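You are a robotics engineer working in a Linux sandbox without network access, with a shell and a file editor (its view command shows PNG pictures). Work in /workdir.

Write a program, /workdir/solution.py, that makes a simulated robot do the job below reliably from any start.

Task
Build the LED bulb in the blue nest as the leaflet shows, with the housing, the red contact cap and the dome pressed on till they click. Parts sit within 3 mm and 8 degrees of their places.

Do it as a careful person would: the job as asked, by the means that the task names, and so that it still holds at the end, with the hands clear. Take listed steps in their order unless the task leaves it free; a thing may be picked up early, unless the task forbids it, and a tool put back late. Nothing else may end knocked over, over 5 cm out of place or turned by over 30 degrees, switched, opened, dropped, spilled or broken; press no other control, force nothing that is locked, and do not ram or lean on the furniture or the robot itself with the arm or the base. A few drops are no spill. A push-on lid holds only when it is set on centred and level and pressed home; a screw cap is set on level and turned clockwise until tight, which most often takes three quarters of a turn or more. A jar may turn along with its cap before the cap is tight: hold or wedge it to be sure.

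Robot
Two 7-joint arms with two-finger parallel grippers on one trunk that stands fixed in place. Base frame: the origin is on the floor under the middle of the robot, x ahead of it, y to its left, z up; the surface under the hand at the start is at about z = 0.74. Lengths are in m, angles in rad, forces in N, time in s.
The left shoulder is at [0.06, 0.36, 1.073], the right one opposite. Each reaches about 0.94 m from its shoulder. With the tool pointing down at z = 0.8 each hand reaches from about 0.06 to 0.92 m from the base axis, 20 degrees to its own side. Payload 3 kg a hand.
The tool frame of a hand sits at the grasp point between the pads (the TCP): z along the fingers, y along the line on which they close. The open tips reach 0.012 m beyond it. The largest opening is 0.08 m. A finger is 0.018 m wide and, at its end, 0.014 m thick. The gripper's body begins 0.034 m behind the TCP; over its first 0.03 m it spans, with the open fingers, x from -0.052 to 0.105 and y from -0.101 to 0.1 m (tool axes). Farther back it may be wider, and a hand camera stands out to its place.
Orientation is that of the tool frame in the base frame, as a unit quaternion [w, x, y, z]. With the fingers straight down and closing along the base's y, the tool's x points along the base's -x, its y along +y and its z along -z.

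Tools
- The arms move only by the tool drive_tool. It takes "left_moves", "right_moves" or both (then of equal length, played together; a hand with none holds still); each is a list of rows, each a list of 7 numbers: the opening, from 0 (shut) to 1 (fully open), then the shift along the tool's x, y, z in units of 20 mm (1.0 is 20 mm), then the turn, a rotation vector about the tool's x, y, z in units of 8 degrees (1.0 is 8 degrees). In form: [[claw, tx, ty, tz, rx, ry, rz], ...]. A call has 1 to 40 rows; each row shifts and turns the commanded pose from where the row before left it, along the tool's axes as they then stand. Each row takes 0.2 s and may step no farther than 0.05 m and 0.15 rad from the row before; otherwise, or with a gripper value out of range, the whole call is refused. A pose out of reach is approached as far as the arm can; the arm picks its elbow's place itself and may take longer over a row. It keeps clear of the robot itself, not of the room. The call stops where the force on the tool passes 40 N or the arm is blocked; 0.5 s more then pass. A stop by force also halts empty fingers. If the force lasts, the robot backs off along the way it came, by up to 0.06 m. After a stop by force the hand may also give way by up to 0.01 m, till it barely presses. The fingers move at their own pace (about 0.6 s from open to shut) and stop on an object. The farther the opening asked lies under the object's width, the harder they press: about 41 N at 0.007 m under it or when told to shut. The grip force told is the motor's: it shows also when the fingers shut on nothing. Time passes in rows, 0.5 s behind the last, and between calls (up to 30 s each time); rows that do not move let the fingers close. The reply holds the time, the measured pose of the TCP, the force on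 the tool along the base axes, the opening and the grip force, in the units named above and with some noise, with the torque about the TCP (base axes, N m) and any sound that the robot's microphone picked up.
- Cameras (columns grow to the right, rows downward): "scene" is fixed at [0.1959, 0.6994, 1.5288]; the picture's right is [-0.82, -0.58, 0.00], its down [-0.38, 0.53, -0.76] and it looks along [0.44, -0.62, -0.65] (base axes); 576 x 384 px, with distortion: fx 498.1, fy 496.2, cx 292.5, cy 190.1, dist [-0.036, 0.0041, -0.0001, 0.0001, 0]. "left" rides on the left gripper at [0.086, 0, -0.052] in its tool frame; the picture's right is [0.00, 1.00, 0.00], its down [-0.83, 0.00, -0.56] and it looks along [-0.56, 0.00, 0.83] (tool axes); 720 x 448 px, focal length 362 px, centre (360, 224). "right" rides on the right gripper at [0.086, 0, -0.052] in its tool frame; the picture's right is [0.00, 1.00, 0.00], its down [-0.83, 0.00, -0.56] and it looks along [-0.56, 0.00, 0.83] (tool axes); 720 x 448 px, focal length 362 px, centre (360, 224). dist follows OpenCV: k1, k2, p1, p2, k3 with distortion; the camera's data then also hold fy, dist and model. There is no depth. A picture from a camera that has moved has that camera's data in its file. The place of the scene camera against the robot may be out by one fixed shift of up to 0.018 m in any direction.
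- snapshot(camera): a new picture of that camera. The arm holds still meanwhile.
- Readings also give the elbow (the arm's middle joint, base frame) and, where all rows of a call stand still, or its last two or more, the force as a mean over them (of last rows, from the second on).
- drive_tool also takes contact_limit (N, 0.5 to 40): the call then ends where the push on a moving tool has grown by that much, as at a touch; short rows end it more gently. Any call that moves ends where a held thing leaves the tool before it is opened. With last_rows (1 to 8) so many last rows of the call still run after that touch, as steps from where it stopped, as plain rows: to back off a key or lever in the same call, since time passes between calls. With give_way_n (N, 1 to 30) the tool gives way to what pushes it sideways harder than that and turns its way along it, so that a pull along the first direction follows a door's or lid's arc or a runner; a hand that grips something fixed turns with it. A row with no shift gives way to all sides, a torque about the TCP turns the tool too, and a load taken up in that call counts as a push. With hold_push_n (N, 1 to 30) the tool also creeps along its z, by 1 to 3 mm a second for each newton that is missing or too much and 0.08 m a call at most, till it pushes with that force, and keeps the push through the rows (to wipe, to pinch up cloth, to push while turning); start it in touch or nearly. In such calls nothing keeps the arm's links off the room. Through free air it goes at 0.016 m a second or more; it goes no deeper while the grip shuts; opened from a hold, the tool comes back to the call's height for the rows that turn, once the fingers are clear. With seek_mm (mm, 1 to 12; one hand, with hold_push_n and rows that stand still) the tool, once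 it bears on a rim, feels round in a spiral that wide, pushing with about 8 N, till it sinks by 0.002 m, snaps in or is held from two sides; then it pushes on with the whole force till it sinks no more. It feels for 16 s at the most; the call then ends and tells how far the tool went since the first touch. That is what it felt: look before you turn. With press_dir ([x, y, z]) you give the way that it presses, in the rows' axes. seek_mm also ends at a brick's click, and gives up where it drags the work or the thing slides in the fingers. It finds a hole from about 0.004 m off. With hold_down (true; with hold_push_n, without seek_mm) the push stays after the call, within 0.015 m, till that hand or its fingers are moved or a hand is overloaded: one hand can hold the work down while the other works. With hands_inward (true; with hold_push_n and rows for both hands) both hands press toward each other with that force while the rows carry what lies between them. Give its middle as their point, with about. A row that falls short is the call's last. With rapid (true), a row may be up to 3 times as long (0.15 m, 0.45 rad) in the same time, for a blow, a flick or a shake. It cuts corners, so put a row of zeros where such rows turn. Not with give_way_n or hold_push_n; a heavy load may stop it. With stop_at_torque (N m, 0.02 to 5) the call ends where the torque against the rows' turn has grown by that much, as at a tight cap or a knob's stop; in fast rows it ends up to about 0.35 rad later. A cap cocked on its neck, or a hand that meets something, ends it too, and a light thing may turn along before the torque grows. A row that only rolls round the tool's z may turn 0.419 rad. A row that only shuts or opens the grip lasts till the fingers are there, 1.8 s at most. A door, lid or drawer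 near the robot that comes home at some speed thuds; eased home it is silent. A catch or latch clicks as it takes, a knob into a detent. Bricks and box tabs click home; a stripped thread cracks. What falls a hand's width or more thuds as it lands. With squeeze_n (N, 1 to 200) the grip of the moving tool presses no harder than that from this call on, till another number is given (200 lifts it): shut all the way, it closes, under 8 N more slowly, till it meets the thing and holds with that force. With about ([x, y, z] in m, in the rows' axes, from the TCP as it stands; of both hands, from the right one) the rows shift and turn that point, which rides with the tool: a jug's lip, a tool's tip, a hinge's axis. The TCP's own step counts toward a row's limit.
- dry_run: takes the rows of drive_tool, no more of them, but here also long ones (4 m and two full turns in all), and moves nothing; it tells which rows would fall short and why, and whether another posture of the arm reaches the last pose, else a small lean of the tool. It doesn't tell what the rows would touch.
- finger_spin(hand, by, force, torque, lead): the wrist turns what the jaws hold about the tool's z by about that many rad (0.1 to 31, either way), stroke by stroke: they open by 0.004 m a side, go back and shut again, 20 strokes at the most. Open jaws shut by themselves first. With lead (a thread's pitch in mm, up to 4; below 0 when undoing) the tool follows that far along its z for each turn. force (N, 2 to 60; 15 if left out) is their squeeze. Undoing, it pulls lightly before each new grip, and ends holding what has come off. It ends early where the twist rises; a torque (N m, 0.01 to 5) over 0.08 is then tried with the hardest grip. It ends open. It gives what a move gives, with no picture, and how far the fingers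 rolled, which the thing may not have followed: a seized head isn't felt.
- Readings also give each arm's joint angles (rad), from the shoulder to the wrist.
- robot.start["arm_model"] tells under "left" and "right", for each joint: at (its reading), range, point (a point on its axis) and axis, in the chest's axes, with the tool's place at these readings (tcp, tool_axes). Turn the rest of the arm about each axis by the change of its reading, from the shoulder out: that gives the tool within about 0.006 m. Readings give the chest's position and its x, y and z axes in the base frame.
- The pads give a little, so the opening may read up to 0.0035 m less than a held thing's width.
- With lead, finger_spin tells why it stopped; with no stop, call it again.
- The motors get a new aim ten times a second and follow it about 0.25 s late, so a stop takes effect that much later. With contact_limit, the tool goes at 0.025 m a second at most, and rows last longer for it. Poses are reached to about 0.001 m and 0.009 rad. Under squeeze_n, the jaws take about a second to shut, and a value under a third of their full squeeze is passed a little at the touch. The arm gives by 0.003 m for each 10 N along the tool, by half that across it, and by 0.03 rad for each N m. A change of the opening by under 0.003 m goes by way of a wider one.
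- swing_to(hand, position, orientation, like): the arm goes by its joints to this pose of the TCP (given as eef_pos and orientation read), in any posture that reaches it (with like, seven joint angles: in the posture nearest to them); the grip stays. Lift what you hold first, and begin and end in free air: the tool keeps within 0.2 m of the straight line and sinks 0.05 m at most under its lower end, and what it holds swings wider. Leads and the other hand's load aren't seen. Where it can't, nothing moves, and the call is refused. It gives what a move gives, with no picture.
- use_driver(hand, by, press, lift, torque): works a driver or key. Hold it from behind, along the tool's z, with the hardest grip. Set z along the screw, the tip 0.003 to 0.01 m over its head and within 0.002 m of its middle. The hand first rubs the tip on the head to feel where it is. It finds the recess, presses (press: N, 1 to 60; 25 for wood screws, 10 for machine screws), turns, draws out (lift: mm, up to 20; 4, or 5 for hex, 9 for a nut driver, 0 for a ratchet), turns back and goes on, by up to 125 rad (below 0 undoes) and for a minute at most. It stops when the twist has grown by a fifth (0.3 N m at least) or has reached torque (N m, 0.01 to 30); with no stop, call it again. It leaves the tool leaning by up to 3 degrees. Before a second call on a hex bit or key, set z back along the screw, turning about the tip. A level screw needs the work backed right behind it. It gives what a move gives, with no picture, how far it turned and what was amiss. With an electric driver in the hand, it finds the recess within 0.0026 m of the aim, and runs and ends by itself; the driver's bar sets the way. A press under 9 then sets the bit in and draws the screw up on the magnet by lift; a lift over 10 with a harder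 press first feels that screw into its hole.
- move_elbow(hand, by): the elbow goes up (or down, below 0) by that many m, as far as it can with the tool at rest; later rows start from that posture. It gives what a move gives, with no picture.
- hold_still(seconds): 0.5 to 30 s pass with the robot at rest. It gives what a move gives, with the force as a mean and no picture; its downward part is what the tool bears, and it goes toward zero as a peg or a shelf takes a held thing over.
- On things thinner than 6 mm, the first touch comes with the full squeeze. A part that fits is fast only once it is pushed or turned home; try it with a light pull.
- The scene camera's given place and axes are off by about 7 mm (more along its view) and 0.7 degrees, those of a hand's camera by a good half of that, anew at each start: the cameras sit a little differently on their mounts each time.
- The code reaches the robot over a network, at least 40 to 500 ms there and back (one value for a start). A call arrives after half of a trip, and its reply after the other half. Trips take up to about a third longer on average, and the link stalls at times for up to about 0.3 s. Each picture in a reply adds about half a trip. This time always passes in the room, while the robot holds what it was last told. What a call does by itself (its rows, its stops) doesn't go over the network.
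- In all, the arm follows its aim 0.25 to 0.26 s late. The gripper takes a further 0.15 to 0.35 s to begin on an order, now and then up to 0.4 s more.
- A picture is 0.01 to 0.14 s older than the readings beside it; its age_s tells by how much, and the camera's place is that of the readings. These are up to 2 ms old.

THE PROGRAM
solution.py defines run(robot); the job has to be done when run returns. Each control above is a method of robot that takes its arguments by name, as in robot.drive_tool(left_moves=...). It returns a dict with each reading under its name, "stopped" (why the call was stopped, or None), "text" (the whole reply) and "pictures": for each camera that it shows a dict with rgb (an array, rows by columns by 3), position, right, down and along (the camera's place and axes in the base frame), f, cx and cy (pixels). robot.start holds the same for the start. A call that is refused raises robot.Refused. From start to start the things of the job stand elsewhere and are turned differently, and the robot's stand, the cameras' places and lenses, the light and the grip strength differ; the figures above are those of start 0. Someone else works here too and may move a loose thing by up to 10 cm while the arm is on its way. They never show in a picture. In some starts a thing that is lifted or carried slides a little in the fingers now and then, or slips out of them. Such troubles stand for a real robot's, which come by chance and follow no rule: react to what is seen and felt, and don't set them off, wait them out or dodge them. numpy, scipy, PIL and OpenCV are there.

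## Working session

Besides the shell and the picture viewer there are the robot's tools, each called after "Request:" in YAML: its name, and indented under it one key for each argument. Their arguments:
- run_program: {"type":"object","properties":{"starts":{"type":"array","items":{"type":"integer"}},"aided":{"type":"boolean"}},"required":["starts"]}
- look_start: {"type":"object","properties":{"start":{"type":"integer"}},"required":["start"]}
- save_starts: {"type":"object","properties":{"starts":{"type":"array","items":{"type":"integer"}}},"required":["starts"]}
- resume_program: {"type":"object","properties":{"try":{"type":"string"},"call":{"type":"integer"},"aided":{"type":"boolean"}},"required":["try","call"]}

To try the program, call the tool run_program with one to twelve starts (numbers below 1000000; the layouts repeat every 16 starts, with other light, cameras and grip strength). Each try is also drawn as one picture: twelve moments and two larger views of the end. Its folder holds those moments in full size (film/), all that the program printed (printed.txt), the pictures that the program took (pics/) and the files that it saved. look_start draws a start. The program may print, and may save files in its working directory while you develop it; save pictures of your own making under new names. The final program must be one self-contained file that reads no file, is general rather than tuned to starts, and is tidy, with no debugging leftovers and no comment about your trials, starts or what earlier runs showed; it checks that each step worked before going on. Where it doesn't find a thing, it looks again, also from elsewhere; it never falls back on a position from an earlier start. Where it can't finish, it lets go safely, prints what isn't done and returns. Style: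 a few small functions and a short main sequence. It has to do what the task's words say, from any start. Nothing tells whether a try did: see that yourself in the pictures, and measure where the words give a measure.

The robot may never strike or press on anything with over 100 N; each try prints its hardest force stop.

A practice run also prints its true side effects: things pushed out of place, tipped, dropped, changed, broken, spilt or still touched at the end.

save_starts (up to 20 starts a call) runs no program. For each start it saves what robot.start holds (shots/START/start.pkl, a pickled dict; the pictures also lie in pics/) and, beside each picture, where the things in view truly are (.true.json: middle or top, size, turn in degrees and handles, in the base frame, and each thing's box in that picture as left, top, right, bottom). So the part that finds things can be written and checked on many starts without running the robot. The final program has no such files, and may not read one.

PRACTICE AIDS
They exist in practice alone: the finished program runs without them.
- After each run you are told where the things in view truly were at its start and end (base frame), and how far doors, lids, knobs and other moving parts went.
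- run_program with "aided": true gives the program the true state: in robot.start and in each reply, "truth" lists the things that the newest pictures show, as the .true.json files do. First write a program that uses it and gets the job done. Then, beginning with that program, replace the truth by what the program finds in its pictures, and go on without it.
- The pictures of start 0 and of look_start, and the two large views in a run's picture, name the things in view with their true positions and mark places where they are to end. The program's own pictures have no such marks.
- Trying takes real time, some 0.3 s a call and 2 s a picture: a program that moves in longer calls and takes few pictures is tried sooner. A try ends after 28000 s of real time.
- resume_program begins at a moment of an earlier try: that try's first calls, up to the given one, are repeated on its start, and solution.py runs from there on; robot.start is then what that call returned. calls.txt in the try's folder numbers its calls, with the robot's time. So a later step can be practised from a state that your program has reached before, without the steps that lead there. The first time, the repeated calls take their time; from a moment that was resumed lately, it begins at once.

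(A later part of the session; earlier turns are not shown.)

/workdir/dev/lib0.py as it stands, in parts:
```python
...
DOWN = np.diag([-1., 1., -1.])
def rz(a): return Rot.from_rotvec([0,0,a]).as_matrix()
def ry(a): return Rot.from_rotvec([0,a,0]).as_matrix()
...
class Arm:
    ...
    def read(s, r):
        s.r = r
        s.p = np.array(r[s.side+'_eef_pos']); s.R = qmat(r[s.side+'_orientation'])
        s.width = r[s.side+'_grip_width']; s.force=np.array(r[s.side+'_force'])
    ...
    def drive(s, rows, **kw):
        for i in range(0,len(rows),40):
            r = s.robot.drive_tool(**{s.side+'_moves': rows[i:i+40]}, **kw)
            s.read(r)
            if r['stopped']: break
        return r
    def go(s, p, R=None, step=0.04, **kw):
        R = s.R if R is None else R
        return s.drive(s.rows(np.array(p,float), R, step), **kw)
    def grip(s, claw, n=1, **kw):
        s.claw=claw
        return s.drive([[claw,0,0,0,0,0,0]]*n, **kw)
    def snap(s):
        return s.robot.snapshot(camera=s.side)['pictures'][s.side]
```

View /workdir/tmp/c0.png

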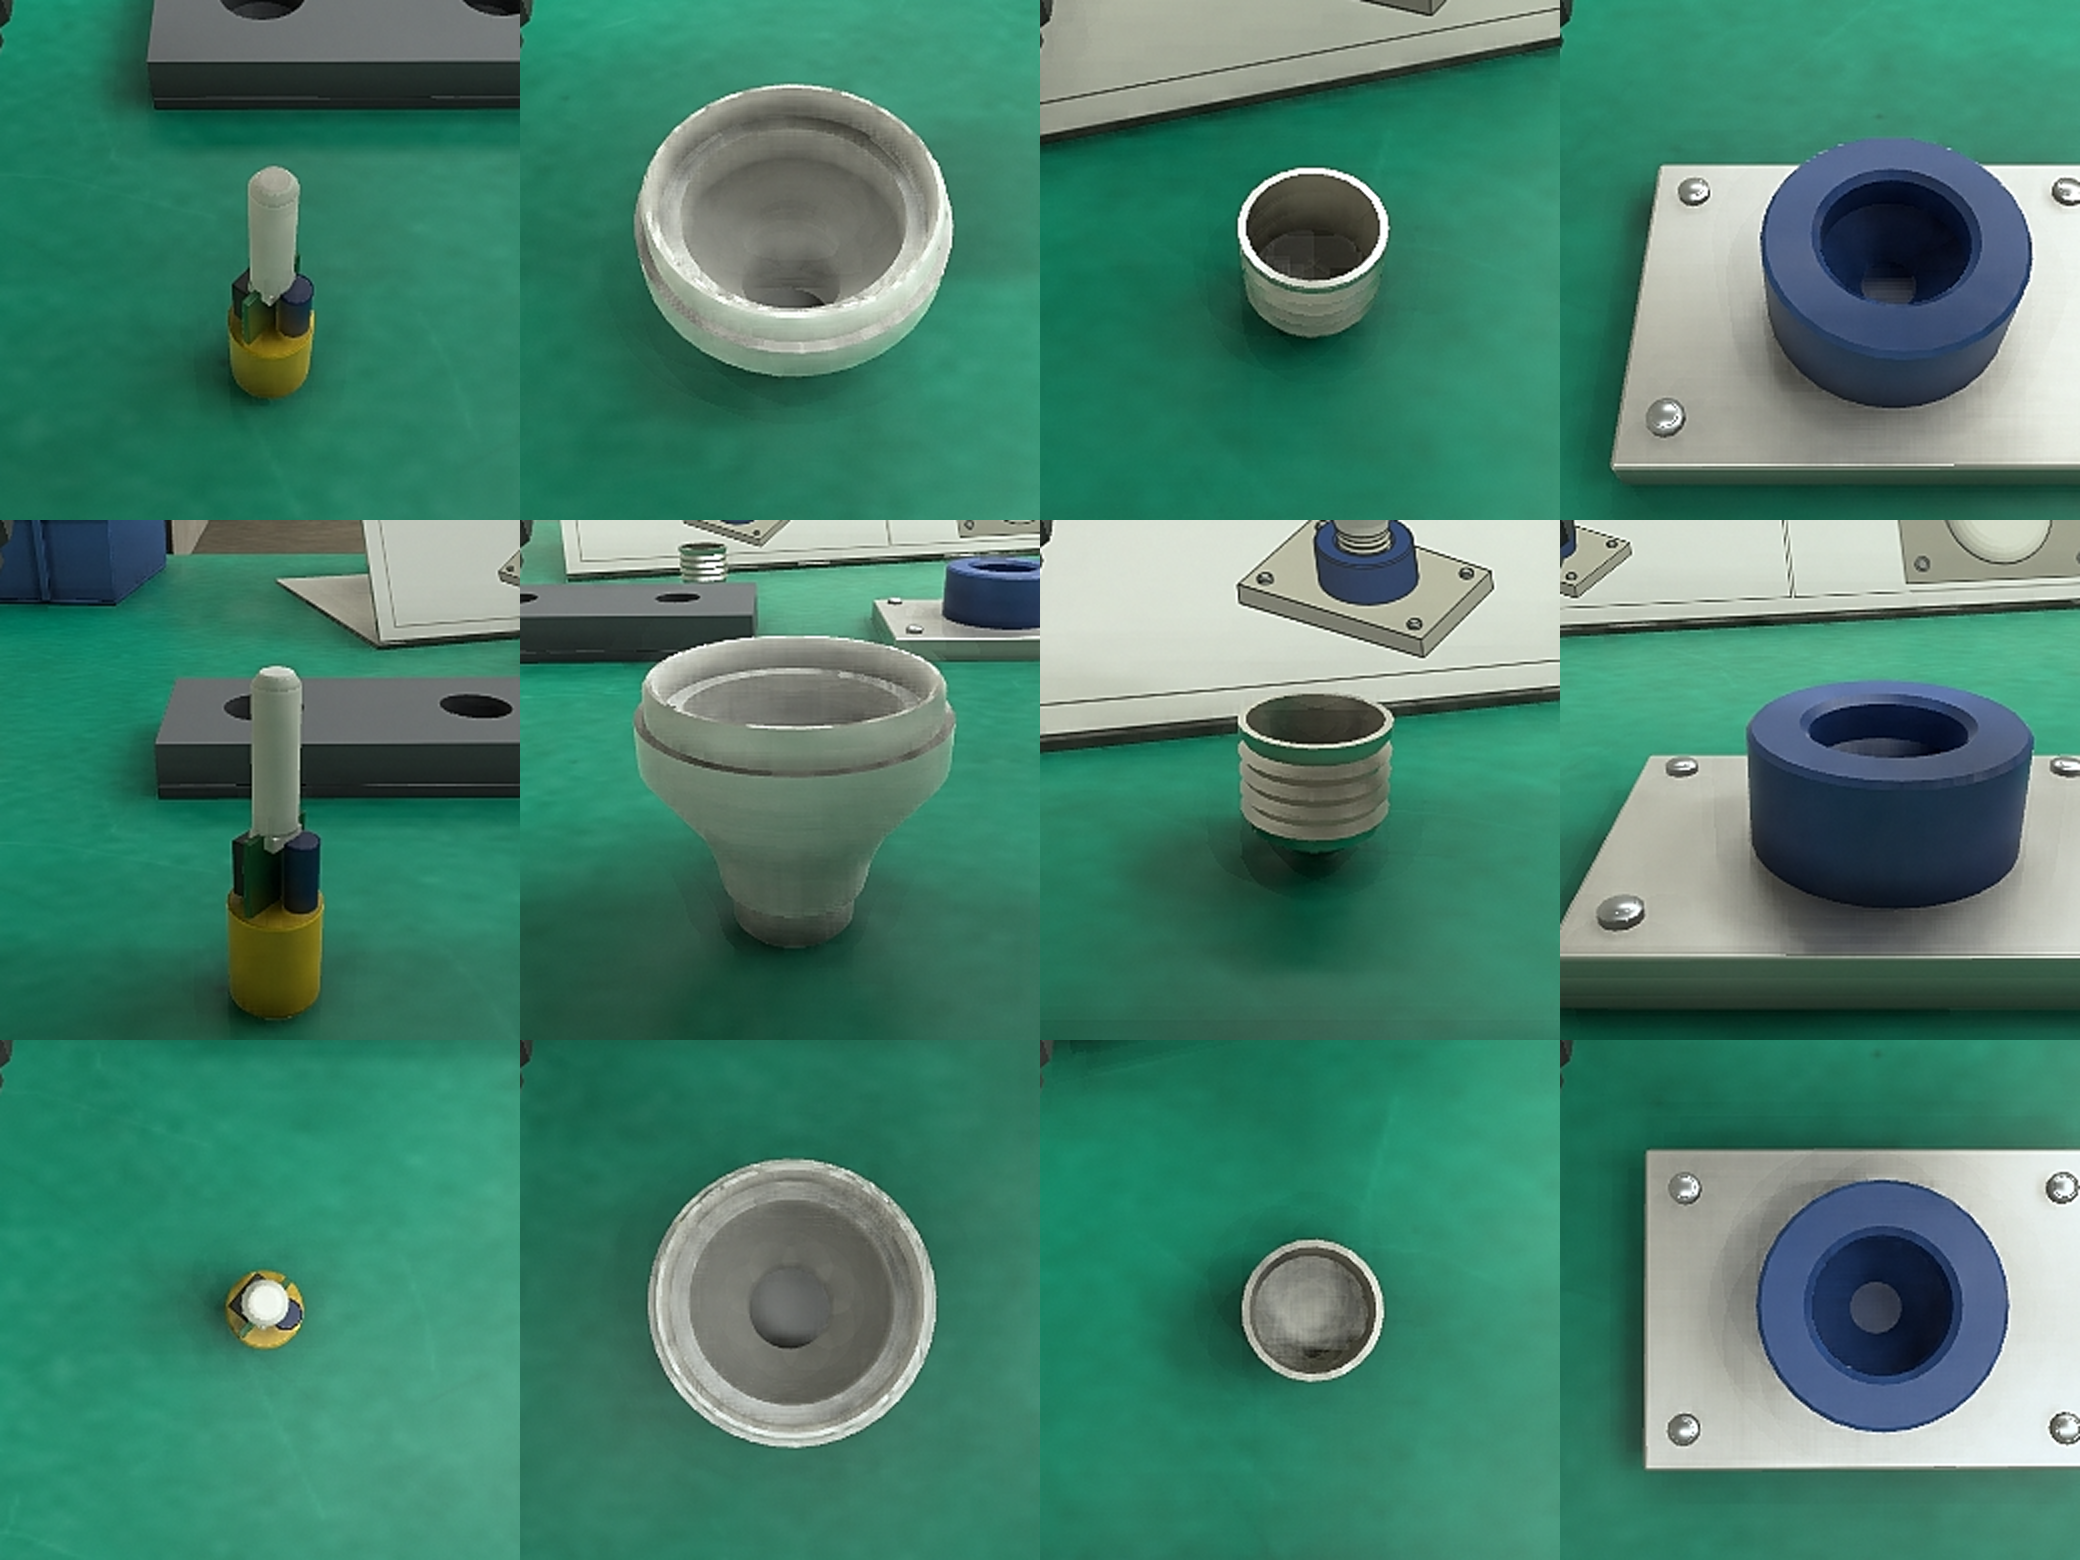

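View /workdir/tmp/c1.png

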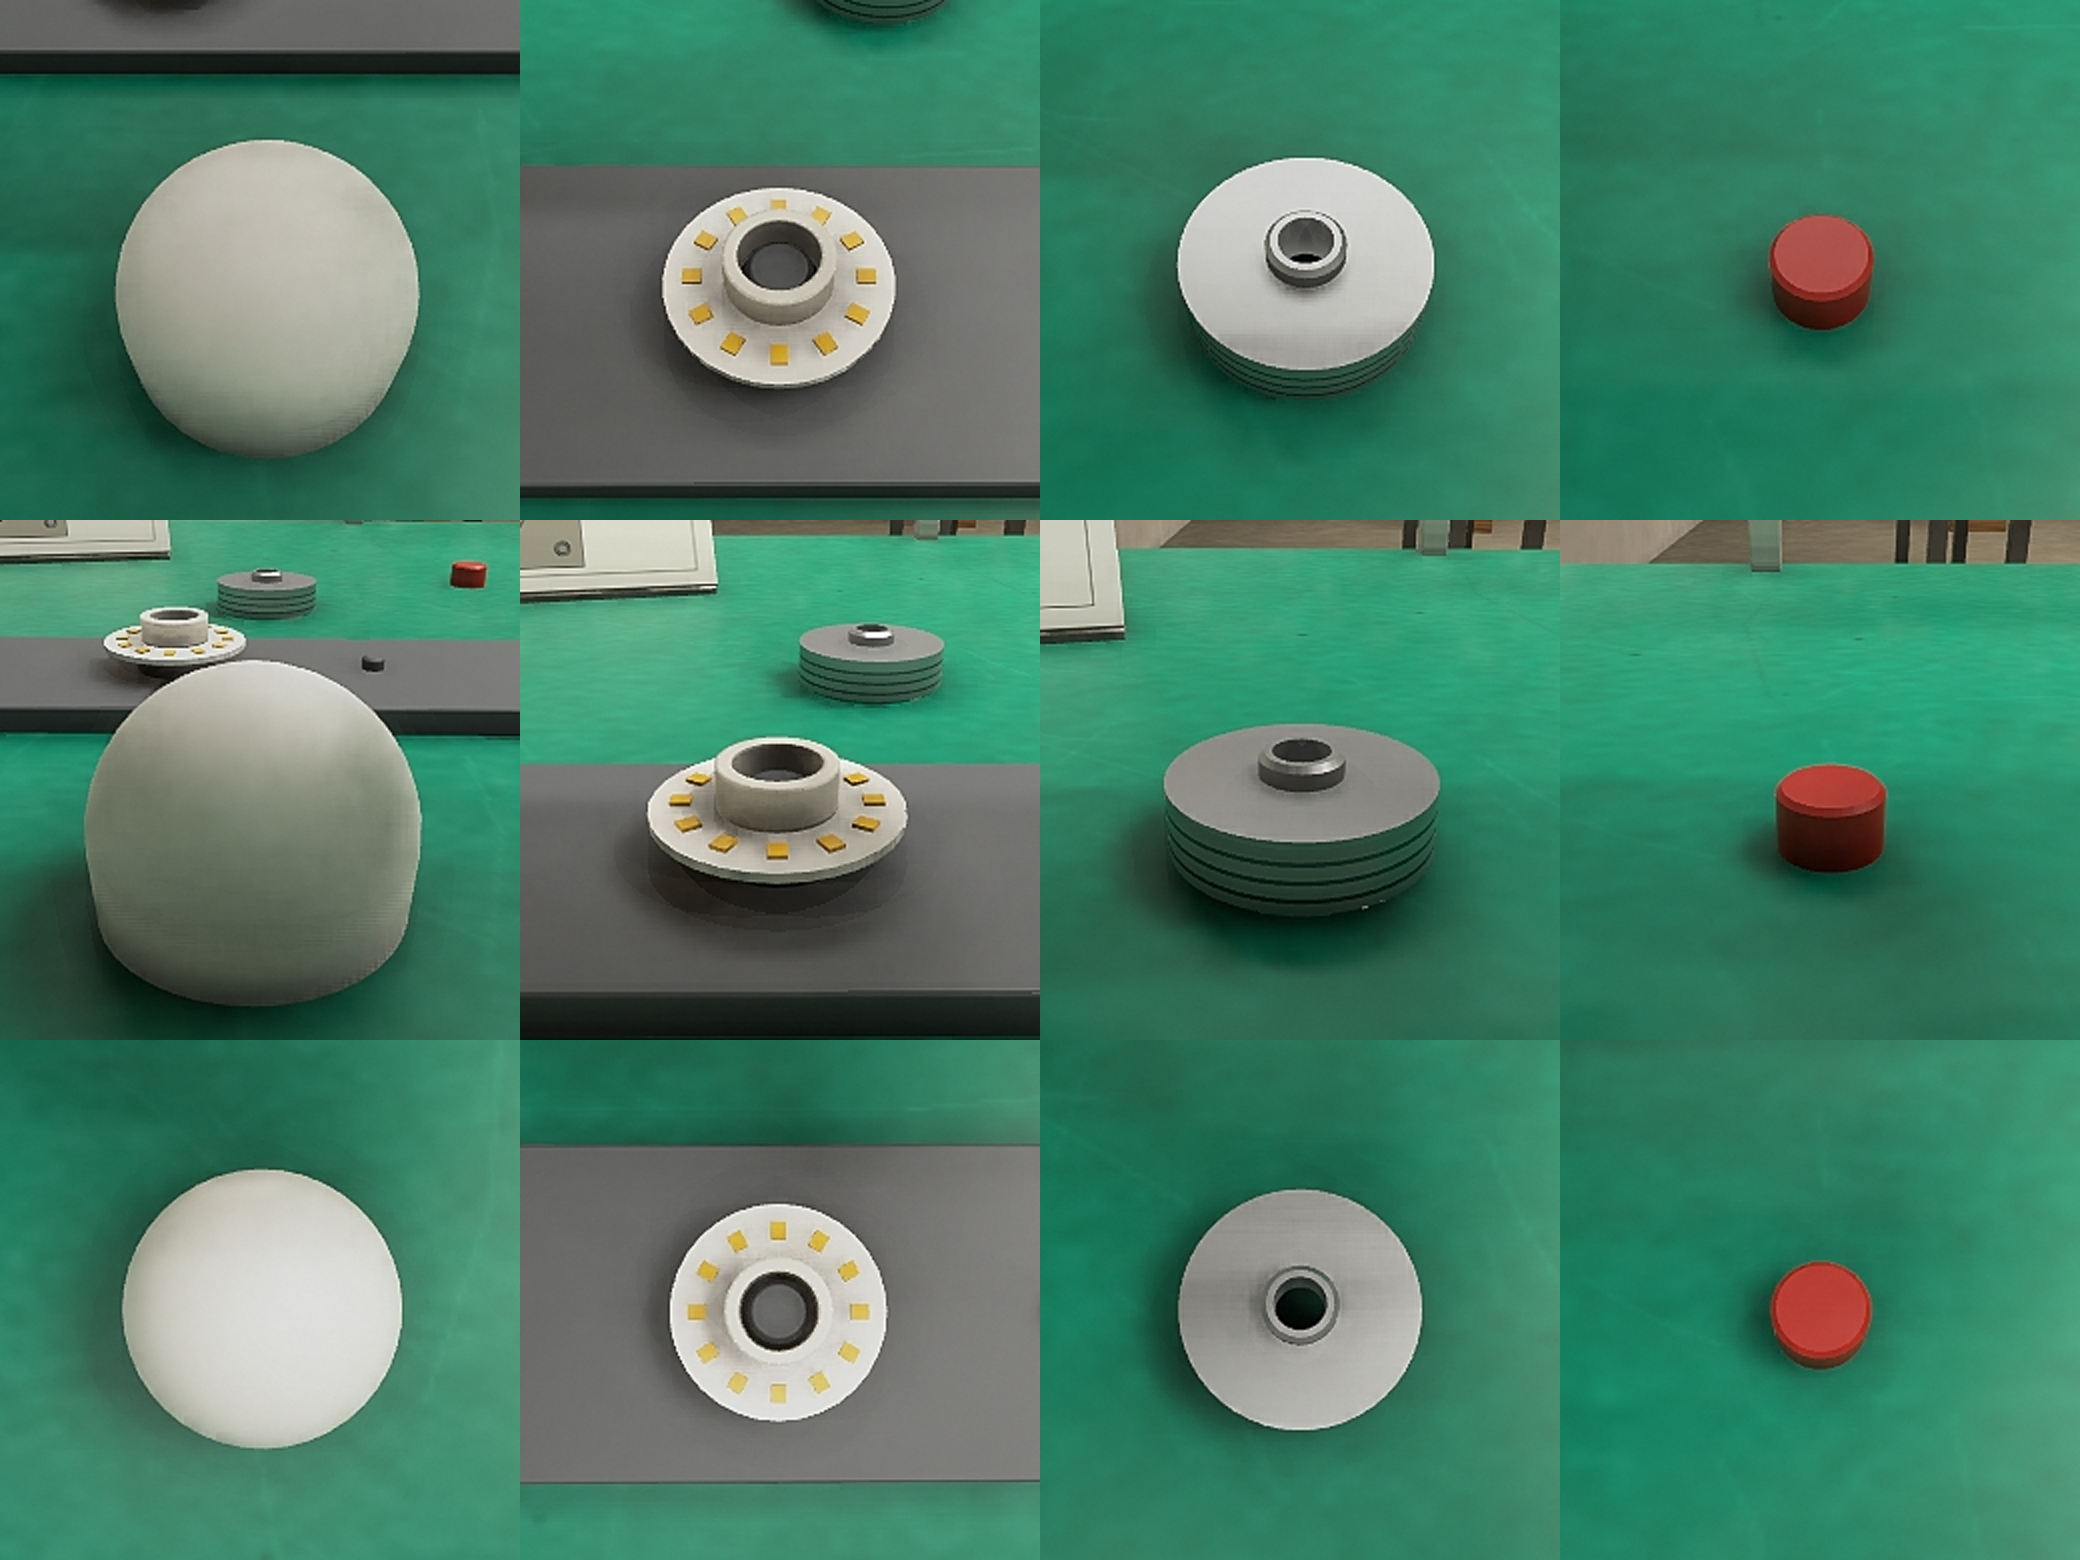

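```bash
cd /workdir; cat dev/lib0.py > solution.py; cat >> solution.py <<'EOF'
def run(robot):
    L=Arm(robot,'left'); Rr=Arm(robot,'right')
    T={t['name']:t for t in robot.start['truth']}
    T['nest']={'centre':[0.59,0.11,0.76],'foot_top_z':[0.74,0.775]}
    log=[]
    np.set_printoptions(precision=2,suppress=True)
    def err(A,p,R,tag): print(tag,(A.p-p)*1000,np.degrees(Rot.from_matrix(A.R@R.T).as_rotvec()),A.r['clock'])
    for p in ([0.59,0.11,0.86],[0.5,0.3,0.85]):
        p=np.array(p)
        L.go(p,DOWN); err(L,p,DOWN,'go')
        L.grip(1.0,3); err(L,p,DOWN,'still')
        L.read(robot.hold_still(seconds=1.0)); err(L,p,DOWN,'hold')
        for i in range(3):
            L.go(p,DOWN); err(L,p,DOWN,'again')
        for i in range(4):
            L.drive([[1,0.015,0,0,0,0,0]]); err(L,p,DOWN,'x-0.3')
        for i in range(3):
            L.drive([[1,0,0.015,0,0,0,0]]); err(L,p,DOWN,'y+0.3')
        for i in range(3):
            L.drive([[1,0,0,0.1,0,0,0]]*2); err(L,p,DOWN,'z-4')
    def view(A,name,c,top,yaw,pitch,d):
        R=rz(np.radians(yaw))@ry(-np.radians(pitch))@DOWN
        al=R@np.array([-0.56,0,0.83])
        p=c-al*d-R@np.array([0.086,0,-0.052])
        p[2]=max(p[2],top+0.03,0.81)
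        r=A.go(p,R); r=A.grip(A.claw,2)
        pic=A.snap()
        log.append((name,(yaw,pitch,d),A.side,A.p.copy(),A.R.copy(),pic))
        err(A,p,R,name+str(r['stopped']))
    c=np.array(T['nest']['centre'])
    L.go([0.59,0.11,0.9],DOWN)
    V=[(0,0,0.15),(-70,0,0.14),(-70,25,0.14),(0,25,0.2),(0,-25,0.16),(70,0,0.14),(70,-20,0.2),(0,0,0.28)]
    for v in V: view(L,'nest',c,0.775,*v)
    L.go([0.5,0.3,0.92],DOWN)
    for n in ['driver','lamp housing']:
        c=np.array(T[n]['centre']); L.go([c[0],c[1],0.9],DOWN)
        for v in [(-60,0,0.13),(-60,35,0.12),(60,30,0.12)]: view(L,n,c,T[n]['foot_top_z'][1],*v)
        L.go([c[0],c[1],0.9],DOWN)
    L.go([0.45,0.35,1.0],DOWN)
    c=np.array(T['nest']['centre'])
    Rr.go([0.59,0.11,0.9],DOWN)
    for v in V: view(Rr,'nest',c,0.775,*v)
    for n in ['opal dome','diode board','heat sink','contact cap']:
        c=np.array(T[n]['centre']); Rr.go([c[0],c[1],0.9],DOWN)
        for v in [(-50,0,0.13),(50,30,0.12)]: view(Rr,n,c,T[n]['foot_top_z'][1],*v)
        Rr.go([c[0],c[1],0.9],DOWN)
    # gripper portraits
    Rr.go([0.5,-0.25,1.0],DOWN)
    L.go([0.5,0.08,1.0],DOWN)
    R=rz(np.radians(90))@ry(-np.radians(56))@DOWN
    for yaw,claw,d,dz in [(0,1,0.30,0.05),(0,1,0.22,0.0),(-90,1,0.30,0.05),(-90,0.3,0.17,0.0),(-90,0.0,0.17,0.0),(-45,1,0.2,0)]:
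        L.claw=claw; L.go([0.5,0.08,1.0],rz(np.radians(yaw))@DOWN); L.grip(claw,2)
        r=Rr.go(np.array([0.5,0.08-d,1.0+dz])-R@np.array([0.086,0,-0.052]),R); print(r['stopped'])
        log.append(('hand',(yaw,claw,d),'right',L.p.copy(),L.R.copy(),Rr.snap()))
    pickle.dump(log,open('close.pkl','wb'))
EOF
```

```text
(no output)
```

Request:
run_program:
  starts: [2]
  aided: true

```text
start 2: the program ran to its end; ended at 207 s after 164 calls; force stops 0; side effects: none; picture: runs/005_start2/film.png
truly, at the start (base frame, m): screw shell middle [0.688, 0.236, 0.753], turned -139.0 degrees; driver middle [0.472, 0.38, 0.774], turned 139.0 degrees; heat sink middle [0.703, -0.139, 0.748], turned 21.0 degrees; diode board middle [0.59, -0.11, 0.759], turned -90.0 degrees; lamp housing middle [0.393, 0.193, 0.764], turned 173.0 degrees; contact cap middle [0.763, -0.245, 0.745], turned 95.0 degrees; opal dome middle [0.481, -0.134, 0.761], turned 64.0 degrees; pegged parts holder middle [0.59, -0.14, 0.75], turned -90.0 degrees; drilled parts holder middle [0.59, 0.31, 0.749], turned -90.0 degrees; leaflet middle [0.871, 0.143, 0.873], turned -75.0 degrees
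truly, at the end (base frame, m): screw shell middle [0.688, 0.236, 0.753], turned -139.0 degrees; driver middle [0.472, 0.38, 0.774], turned 139.0 degrees; lamp housing middle [0.393, 0.193, 0.764], turned 173.0 degrees; opal dome middle [0.481, -0.134, 0.761], turned 64.0 degrees; pegged parts holder middle [0.59, -0.14, 0.75], turned -90.0 degrees; drilled parts holder middle [0.59, 0.31, 0.749], turned -90.0 degrees; leaflet middle [0.871, 0.143, 0.873], turned -75.0 degrees
 0. ] [0. 0. 0.] 12.8
y+0.3 [ 0.   0.6 -0.1] [0. 0. 0.] 13.7
z-4 [-0.3  1.7 -4.4] [0. 0. 0.] 14.7
z-4 [-0.4  2.1 -8.3] [0. 0. 0.] 15.8
z-4 [ -0.5   1.7 -11.6] [0. 0. 0.] 16.8
go [-1.1  1.9  0.7] [-0.23 -0.11 -0.11] 18.7
still [-0.8  1.7  0.7] [0. 0. 0.] 19.9
hold [-0.8  1.7  0.7] [0. 0. 0.] 21.6
again [0.1 0.  0. ] [0. 0. 0.] 22.4
again [ 0.4 -1.1 -1.1] [0. 0. 0.] 23.2
again [-0.2  0.   0.7] [0. 0. 0.] 24.1
x-0.3 [-0.7 -0.5  0.8] [0. 0. 0.] 24.9
x-0.3 [-0.7 -0.4  0.9] [0. 0. 0.] 25.8
x-0.3 [-0.7 -0.4  0.9] [0. 0. 0.] 26.6
x-0.3 [-0.7 -0.4  0.9] [0. 0. 0.] 27.5
y+0.3 [-0.8 -0.3  0. ] [0. 0. 0.] 28.3
y+0.3 [-0.9 -0.3  0. ] [0. 0. 0.] 29.2
y+0.3 [-0.3  0.9 -0.2] [0. 0. 0.] 30.0
z-4 [-1.3  0.3 -4.3] [0. 0. 0.] 31.1
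z-4 [-0.9 -0.1 -8.5] [0. 0. 0.] 32.1
z-4 [ -0.8   0.  -11.6] [0. 0. 0.] 33.2
nestNone [-0.9  1.2  0. ] [0. 0. 0.] 37.1
nestNone [ 2.4  -2.36  0.  ] [ 0.    0.   -0.05] 41.0
nestNone [-0.58  1.08 -0.5 ] [-0.18 -0.24  0.15] 43.9
nestNone [0.44 0.8  0.67] [-0.2   0.18 -0.16] 47.9
nestNone [-0.08 -0.5  -0.75] [ 0.25 -0.04  0.06] 51.3
nestNone [ 0.9  -0.14  0.8 ] [-0.2   0.28 -0.2 ] 55.4
nestNone [-0.88 -0.88 -0.62] [ 0.38 -0.16  0.25] 58.0
nestNone [-0.6 -0.4 -0.2] [-0.23  0.23 -0.23] 62.0
driverNone [-0.2   1.23  0.6 ] [ 0.1  -0.06 -0.1 ] 70.4
driverNone [0.15 0.29 0.1 ] [-0.12 -0.21 -0.3 ] 73.3
driverNone [-1.04  0.51 -0.2 ] [ 0.13 -0.01 -1.17] 79.5
lamp housingNone [ 0.9  -0.17 -0.8 ] [-0.28  0.43  0.1 ] 89.2
lamp housingNone [-0.15 -0.31 -0.3 ] [ 0.24 -0.25 -0.17] 92.1
lamp housingNone [0.16 5.51 0.7 ] [ -0.23  -1.43 -31.11] 96.9
nestNone [ 0.8 -1.  -1.6] [0. 0. 0.] 103.7
nestNone [ 0.4   2.34 -0.1 ] [ 0.19 -0.13 -0.05] 107.8
nestNone [ 1.02 -3.02 -0.3 ] [3.05 1.07 0.07] 110.5
nestNone [ 65.84  16.   -31.23] [  1.9    2.85 -69.41] 112.6
nestNone [-2.28 -0.7   0.65] [-0.14  0.07 -0.09] 117.0
nestNone [ 1.7  -0.04  0.9 ] [ 0.13 -0.19 -0.11] 121.0
nestNone [-1.68  0.42 -1.82] [-0.1  -0.09  0.18] 123.7
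nestNone [ 2.9 -0.5  1.2] [0.23 0.23 0.  ] 127.7
opal domeNone [ 0.42 -3.09 -2.1 ] [-0.06  0.41 -0.05] 133.1
opal domeNone [0.63 0.46 1.18] [-0.37 -0.08 -0.13] 137.8
diode boardNone [-0.98  1.41  0.3 ] [ 0.1  -0.05 -0.05] 144.7
diode boardNone [-0.37 -0.04 -0.2 ] [ 0.09 -0.27 -0.04] 149.5
heat sinkNone [ 0.12 -0.39 -1.8 ] [-0.05 -0.1  -0.16] 156.3
heat sinkNone [-1.27 -0.04  1.3 ] [-0.03  0.32 -0.1 ] 161.2
contact capNone [ 1.12  0.81 -0.9 ] [ 0.1  -0.05  0.31] 168.4
contact capNone [0.13 0.16 0.3 ] [-0.02 -0.16 -0.3 ] 173.1
None
None
None
None
None
None
```

```bash
cd /workdir; head -16 runs/005_start2/printed.txt; python3 -c "
import pickle,cv2,numpy as np
log=pickle.load(open('runs/005_start2/close.pkl','rb'))
tiles=[pic['rgb'][::-1,::-1,::-1] for name,k,side,p,R,pic in log if name=='hand']
g=np.vstack([np.hstack(tiles[r*2:r*2+2]) for r in range(3)])
cv2.imwrite('tmp/a.png',g)
"
```

```text
go [-1.3 -1.2 -0.5] [0.11 0.   0.  ] 2.3
still [-1.5 -0.9 -0.4] [0. 0. 0.] 3.5
hold [-1.5 -0.9 -0.4] [0. 0. 0.] 5.2
again [ 0.7 -0.1  1. ] [0. 0. 0.] 6.0
again [ 0.   1.  -0.4] [0. 0. 0.] 6.9
again [0.8 0.1 0.1] [0. 0. 0.] 7.7
x-0.3 [-0.4 -0.4 -0.4] [0. 0. 0.] 8.6
x-0.3 [-0.9  0.6  0. ] [0. 0. 0.] 9.4
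x-0.3 [-0.9  0.5  0. ] [0. 0. 0.] 10.3
x-0.3 [-0.9  0.5  0. ] [0. 0. 0.] 11.1
y+0.3 [-0.9  0.5  0. ] [0. 0. 0.] 12.0
y+0.3 [-0.9  0.5  0. ] [0. 0. 0.] 12.8
y+0.3 [ 0.   0.6 -0.1] [0. 0. 0.] 13.7
z-4 [-0.3  1.7 -4.4] [0. 0. 0.] 14.7
z-4 [-0.4  2.1 -8.3] [0. 0. 0.] 15.8
z-4 [ -0.5   1.7 -11.6] [0. 0. 0.] 16.8
```

View /workdir/tmp/a.png

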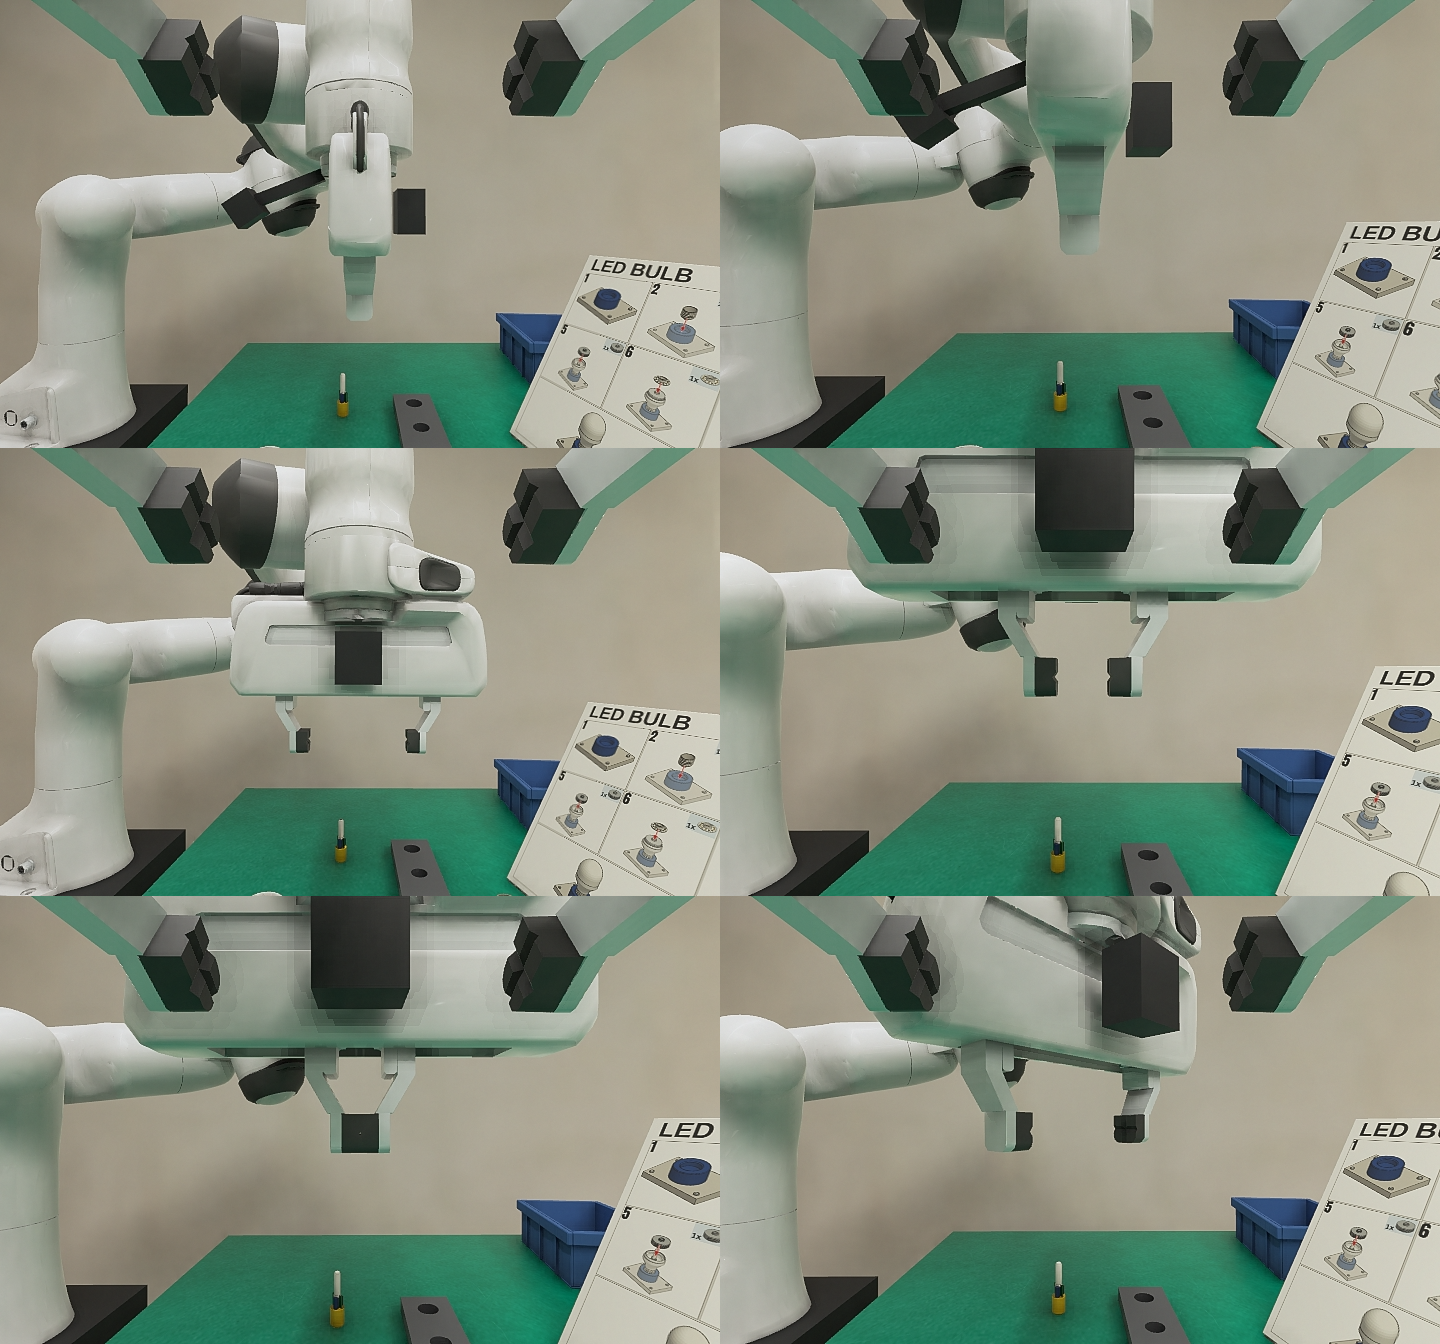

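```bash
cd /workdir; python3 -c "
import pickle,cv2,numpy as np
from scipy.spatial.transform import Rotation as Rot
np.set_printoptions(precision=2,suppress=True)
log=pickle.load(open('runs/005_start2/close.pkl','rb'))
a=np.radians(34)
M=np.array([[0,1,0],[-np.cos(a),0,-np.sin(a)],[-np.sin(a),0,np.cos(a)]]).T
for name,k,side,p,R,pic in log[::2]:
    if name=='hand': continue
    C=np.array([pic['right'],pic['down'],pic['along']]).T
    print(side,name,k,R.T@(pic['position']-p)*1000,np.degrees(Rot.from_matrix(M.T@R.T@C).as_rotvec()),pic['age_s'])
for i in range(8):
  s=pickle.load(open(f'shots/{i}/start.pkl','rb'))
  for side in ('left','right'):
    pic=s['pictures'][side]; R=np.diag([-1,1,-1.]); C=np.array([pic['right'],pic['down'],pic['along']]).T
    print(i,side,R.T@(pic['position']-s[side+'_eef_pos'])*1000,np.degrees(Rot.from_matrix(M.T@R.T@C).as_rotvec()),pic['f'],pic['cx'],pic['cy'])
"
```

```text
left nest (0, 0, 0.15) [ 86.1   0.8 -52.3] [-0.17 -0.15 -0.02] 0.097
left nest (-70, 25, 0.14) [ 86.57   0.39 -52.87] [-0.23 -0.16  0.04] 0.095
left nest (0, -25, 0.16) [ 86.29   0.43 -52.93] [-0.12 -0.1   0.08] 0.11
left nest (70, -20, 0.2) [ 85.9    0.36 -53.08] [-0.04 -0.07  0.07] 0.091
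left driver (-60, 0, 0.13) [ 86.85   0.4  -52.71] [-0.23 -0.11 -0.02] 0.105
left driver (60, 30, 0.12) [ 85.58  -0.   -52.3 ] [-0.07 -0.03 -0.03] 0.1
left lamp housing (-60, 35, 0.12) [ 86.54   0.35 -52.85] [-0.26 -0.11 -0.05] 0.114
right nest (0, 0, 0.15) [ 86.5  -0.4 -52.3] [-0.19 -0.13 -0.02] 0.101
right nest (-70, 25, 0.14) [ 86.1   -0.06 -52.59] [-0.34 -0.05 -0.11] 0.118
right nest (0, -25, 0.16) [ 86.8   -0.19 -52.68] [-0.16 -0.04  0.01] 0.099
right nest (70, -20, 0.2) [ 86.44  -0.18 -52.63] [-0.07  0.02  0.07] 0.094
right opal dome (-50, 0, 0.13) [ 86.02  -0.32 -52.58] [-0.32 -0.14  0.03] 0.093
right diode board (-50, 0, 0.13) [ 86.1    0.29 -52.63] [-0.34 -0.14  0.03] 0.102
right heat sink (-50, 0, 0.13) [ 85.83   0.24 -52.76] [-0.29 -0.18 -0.05] 0.091
right contact cap (-50, 0, 0.13) [ 86.24   0.04 -52.53] [-0.24 -0.13 -0.08] 0.094
0 left [ 86.8   1.  -53. ] [-0.15 -0.05 -0.03] 361.9 360.0 224.0
0 right [ 86.   -0.1 -52.8] [-0.19 -0.04 -0.04] 361.9 360.0 224.0
1 left [ 85.8  -0.3 -51. ] [-0.22  0.01 -0.08] 361.9 360.0 224.0
1 right [ 86.4   0.4 -52.4] [-0.22  0.02 -0.06] 361.9 360.0 224.0
2 left [ 86.2   0.7 -52.5] [-0.15 -0.15 -0.03] 361.9 360.0 224.0
2 right [ 86.4  -0.4 -52.4] [-0.17 -0.14 -0.  ] 361.9 360.0 224.0
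3 left [ 87.2  -0.2 -52.6] [-0.19 -0.04 -0.04] 361.9 360.0 224.0
3 right [ 86.3   0.2 -52.7] [-0.17 -0.05 -0.04] 361.9 360.0 224.0
4 left [ 86.6   0.8 -52.3] [-0.2  -0.03 -0.04] 361.9 360.0 224.0
4 right [ 86.5  -0.3 -52.6] [-0.23 -0.04 -0.04] 361.9 360.0 224.0
5 left [ 87.1  -0.4 -52.7] [-0.22 -0.05 -0.03] 361.9 360.0 224.0
5 right [ 86.5   0.2 -53. ] [-0.22 -0.05 -0.02] 361.9 360.0 224.0
6 left [ 87.    0.1 -52.4] [-0.17 -0.    0.02] 361.9 360.0 224.0
6 right [ 86.3   0.3 -52.7] [-0.17  0.02  0.01] 361.9 360.0 224.0
7 left [ 86.2  -0.8 -52.6] [-0.17 -0.07  0.09] 361.9 360.0 224.0
7 right [ 86.4  -0.5 -52.7] [-0.17 -0.07  0.1 ] 361.9 360.0 224.0
```

Request:
save_starts:
  starts: [16,17,21,33,37,1001,54321,999999]

```text
shots/16: start.pkl, pics/000_scene.true.json, pics/000_right.true.json, pics/000_left.true.json
shots/17: start.pkl, pics/000_scene.true.json, pics/000_right.true.json, pics/000_left.true.json
shots/21: start.pkl, pics/000_scene.true.json, pics/000_right.true.json, pics/000_left.true.json
shots/33: start.pkl, pics/000_scene.true.json, pics/000_right.true.json, pics/000_left.true.json
shots/37: start.pkl, pics/000_scene.true.json, pics/000_right.true.json, pics/000_left.true.json
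shots/1001: start.pkl, pics/000_scene.true.json, pics/000_right.true.json, pics/000_left.true.json
shots/54321: start.pkl, pics/000_scene.true.json, pics/000_right.true.json, pics/000_left.true.json
shots/999999: start.pkl, pics/000_scene.true.json, pics/000_right.true.json, pics/000_left.true.json
```

```bash
cd /workdir; python3 -c "
import json,pickle
for i in [0,16,1,17,33,54321,5,21,37,9,1001,15,999999]:
    s=pickle.load(open(f'shots/{i}/start.pkl','rb'))
    d={}
    for c in ['scene','left','right']:
        for t in json.load(open(f'shots/{i}/pics/000_{c}.true.json'))['things']:
            d[t['name']]=t
    print(i,s['left_eef_pos'],s['pictures']['scene']['position'],[(d[n]['centre'],d[n]['tilt']) for n in ['screw shell','contact cap','heat sink'] if n in d])
"
cat > dev/ba.py <<'EOF'
import pickle,cv2,numpy as np,sys
from scipy.spatial.transform import Rotation as Rot
np.set_printoptions(precision=2,suppress=True)
log=pickle.load(open('runs/005_start2/close.pkl','rb'))
tiles=[pic['rgb'][:,:,::-1] for name,k,side,p,R,pic in log if name=='nest' and side=='left']
tiles.append(tiles[0]*0)
cv2.imwrite('tmp/a.png',np.vstack([np.hstack(tiles[r*3:r*3+3]) for r in range(3)]))
EOF
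python3 dev/ba.py
```

```text
0 [0.4613, 0.2372, 0.992] [0.1959 0.6994 1.5288] [([0.716, 0.197, 0.753], 0), ([0.582, 0.075, 0.745], 0), ([0.608, -0.116, 0.753], 15)]
16 [0.5913, 0.256, 1.0017] [-0.0634  0.6315  1.3768] [([0.716, 0.197, 0.753], 0), ([0.582, 0.075, 0.745], 0), ([0.608, -0.116, 0.753], 15)]
1 [0.6292, 0.2314, 1.0817] [ 0.0223 -0.5122  1.3732] [([0.537, -0.031, 0.752], 46), ([0.693, -0.019, 0.745], 0), ([0.462, 0.023, 0.748], 0)]
17 [0.4901, 0.2135, 1.0667] [ 0.1728 -0.0181  1.6762] [([0.537, -0.031, 0.752], 46), ([0.693, -0.019, 0.745], 0), ([0.462, 0.023, 0.748], 0)]
33 [0.5598, 0.2397, 1.0729] [0.2014 0.6469 1.3063] [([0.537, -0.031, 0.752], 46), ([0.693, -0.019, 0.745], 0), ([0.462, 0.023, 0.748], 0)]
54321 [0.5837, 0.1928, 1.0383] [ 0.1274 -0.2166  2.0123] [([0.537, -0.031, 0.752], 46), ([0.693, -0.019, 0.745], 0), ([0.462, 0.023, 0.748], 0)]
5 [0.4418, 0.2737, 1.0509] [0.2273 0.7419 1.4706] [([0.579, 0.239, 0.753], 0), ([0.596, 0.048, 0.749], 90), ([0.742, 0.012, 0.748], 0)]
21 [0.5825, 0.3418, 0.9925] [ 0.2015 -0.8981  1.5259] [([0.579, 0.239, 0.753], 0), ([0.596, 0.048, 0.749], 90), ([0.742, 0.011, 0.748], 0)]
37 [0.5685, 0.359, 1.0901] [0.3366 0.016  1.776 ] [([0.579, 0.239, 0.753], 0), ([0.596, 0.048, 0.749], 90), ([0.742, 0.011, 0.748], 0)]
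9 [0.5994, 0.177, 1.0459] [ 0.182  -0.061   1.6956] [([0.644, 0.295, 0.753], 0), ([0.517, -0.022, 0.745], 0), ([0.46, -0.15, 0.748], 0)]
1001 [0.5869, 0.2093, 1.0678] [ 0.2497 -0.0945  1.7175] [([0.644, 0.294, 0.753], 0), ([0.517, -0.022, 0.745], 0), ([0.46, -0.15, 0.748], 0)]
15 [0.4921, 0.3032, 1.021] [0.5356 0.2716 1.773 ] [([0.82, 0.289, 0.753], 0), ([0.741, -0.049, 0.745], 0), ([0.596, -0.056, 0.748], 0)]
999999 [0.6391, 0.279, 1.0462] [-0.3365 -1.0617  1.7232] [([0.82, 0.289, 0.753], 0), ([0.741, -0.049, 0.745], 0), ([0.596, -0.056, 0.748], 0)]
```

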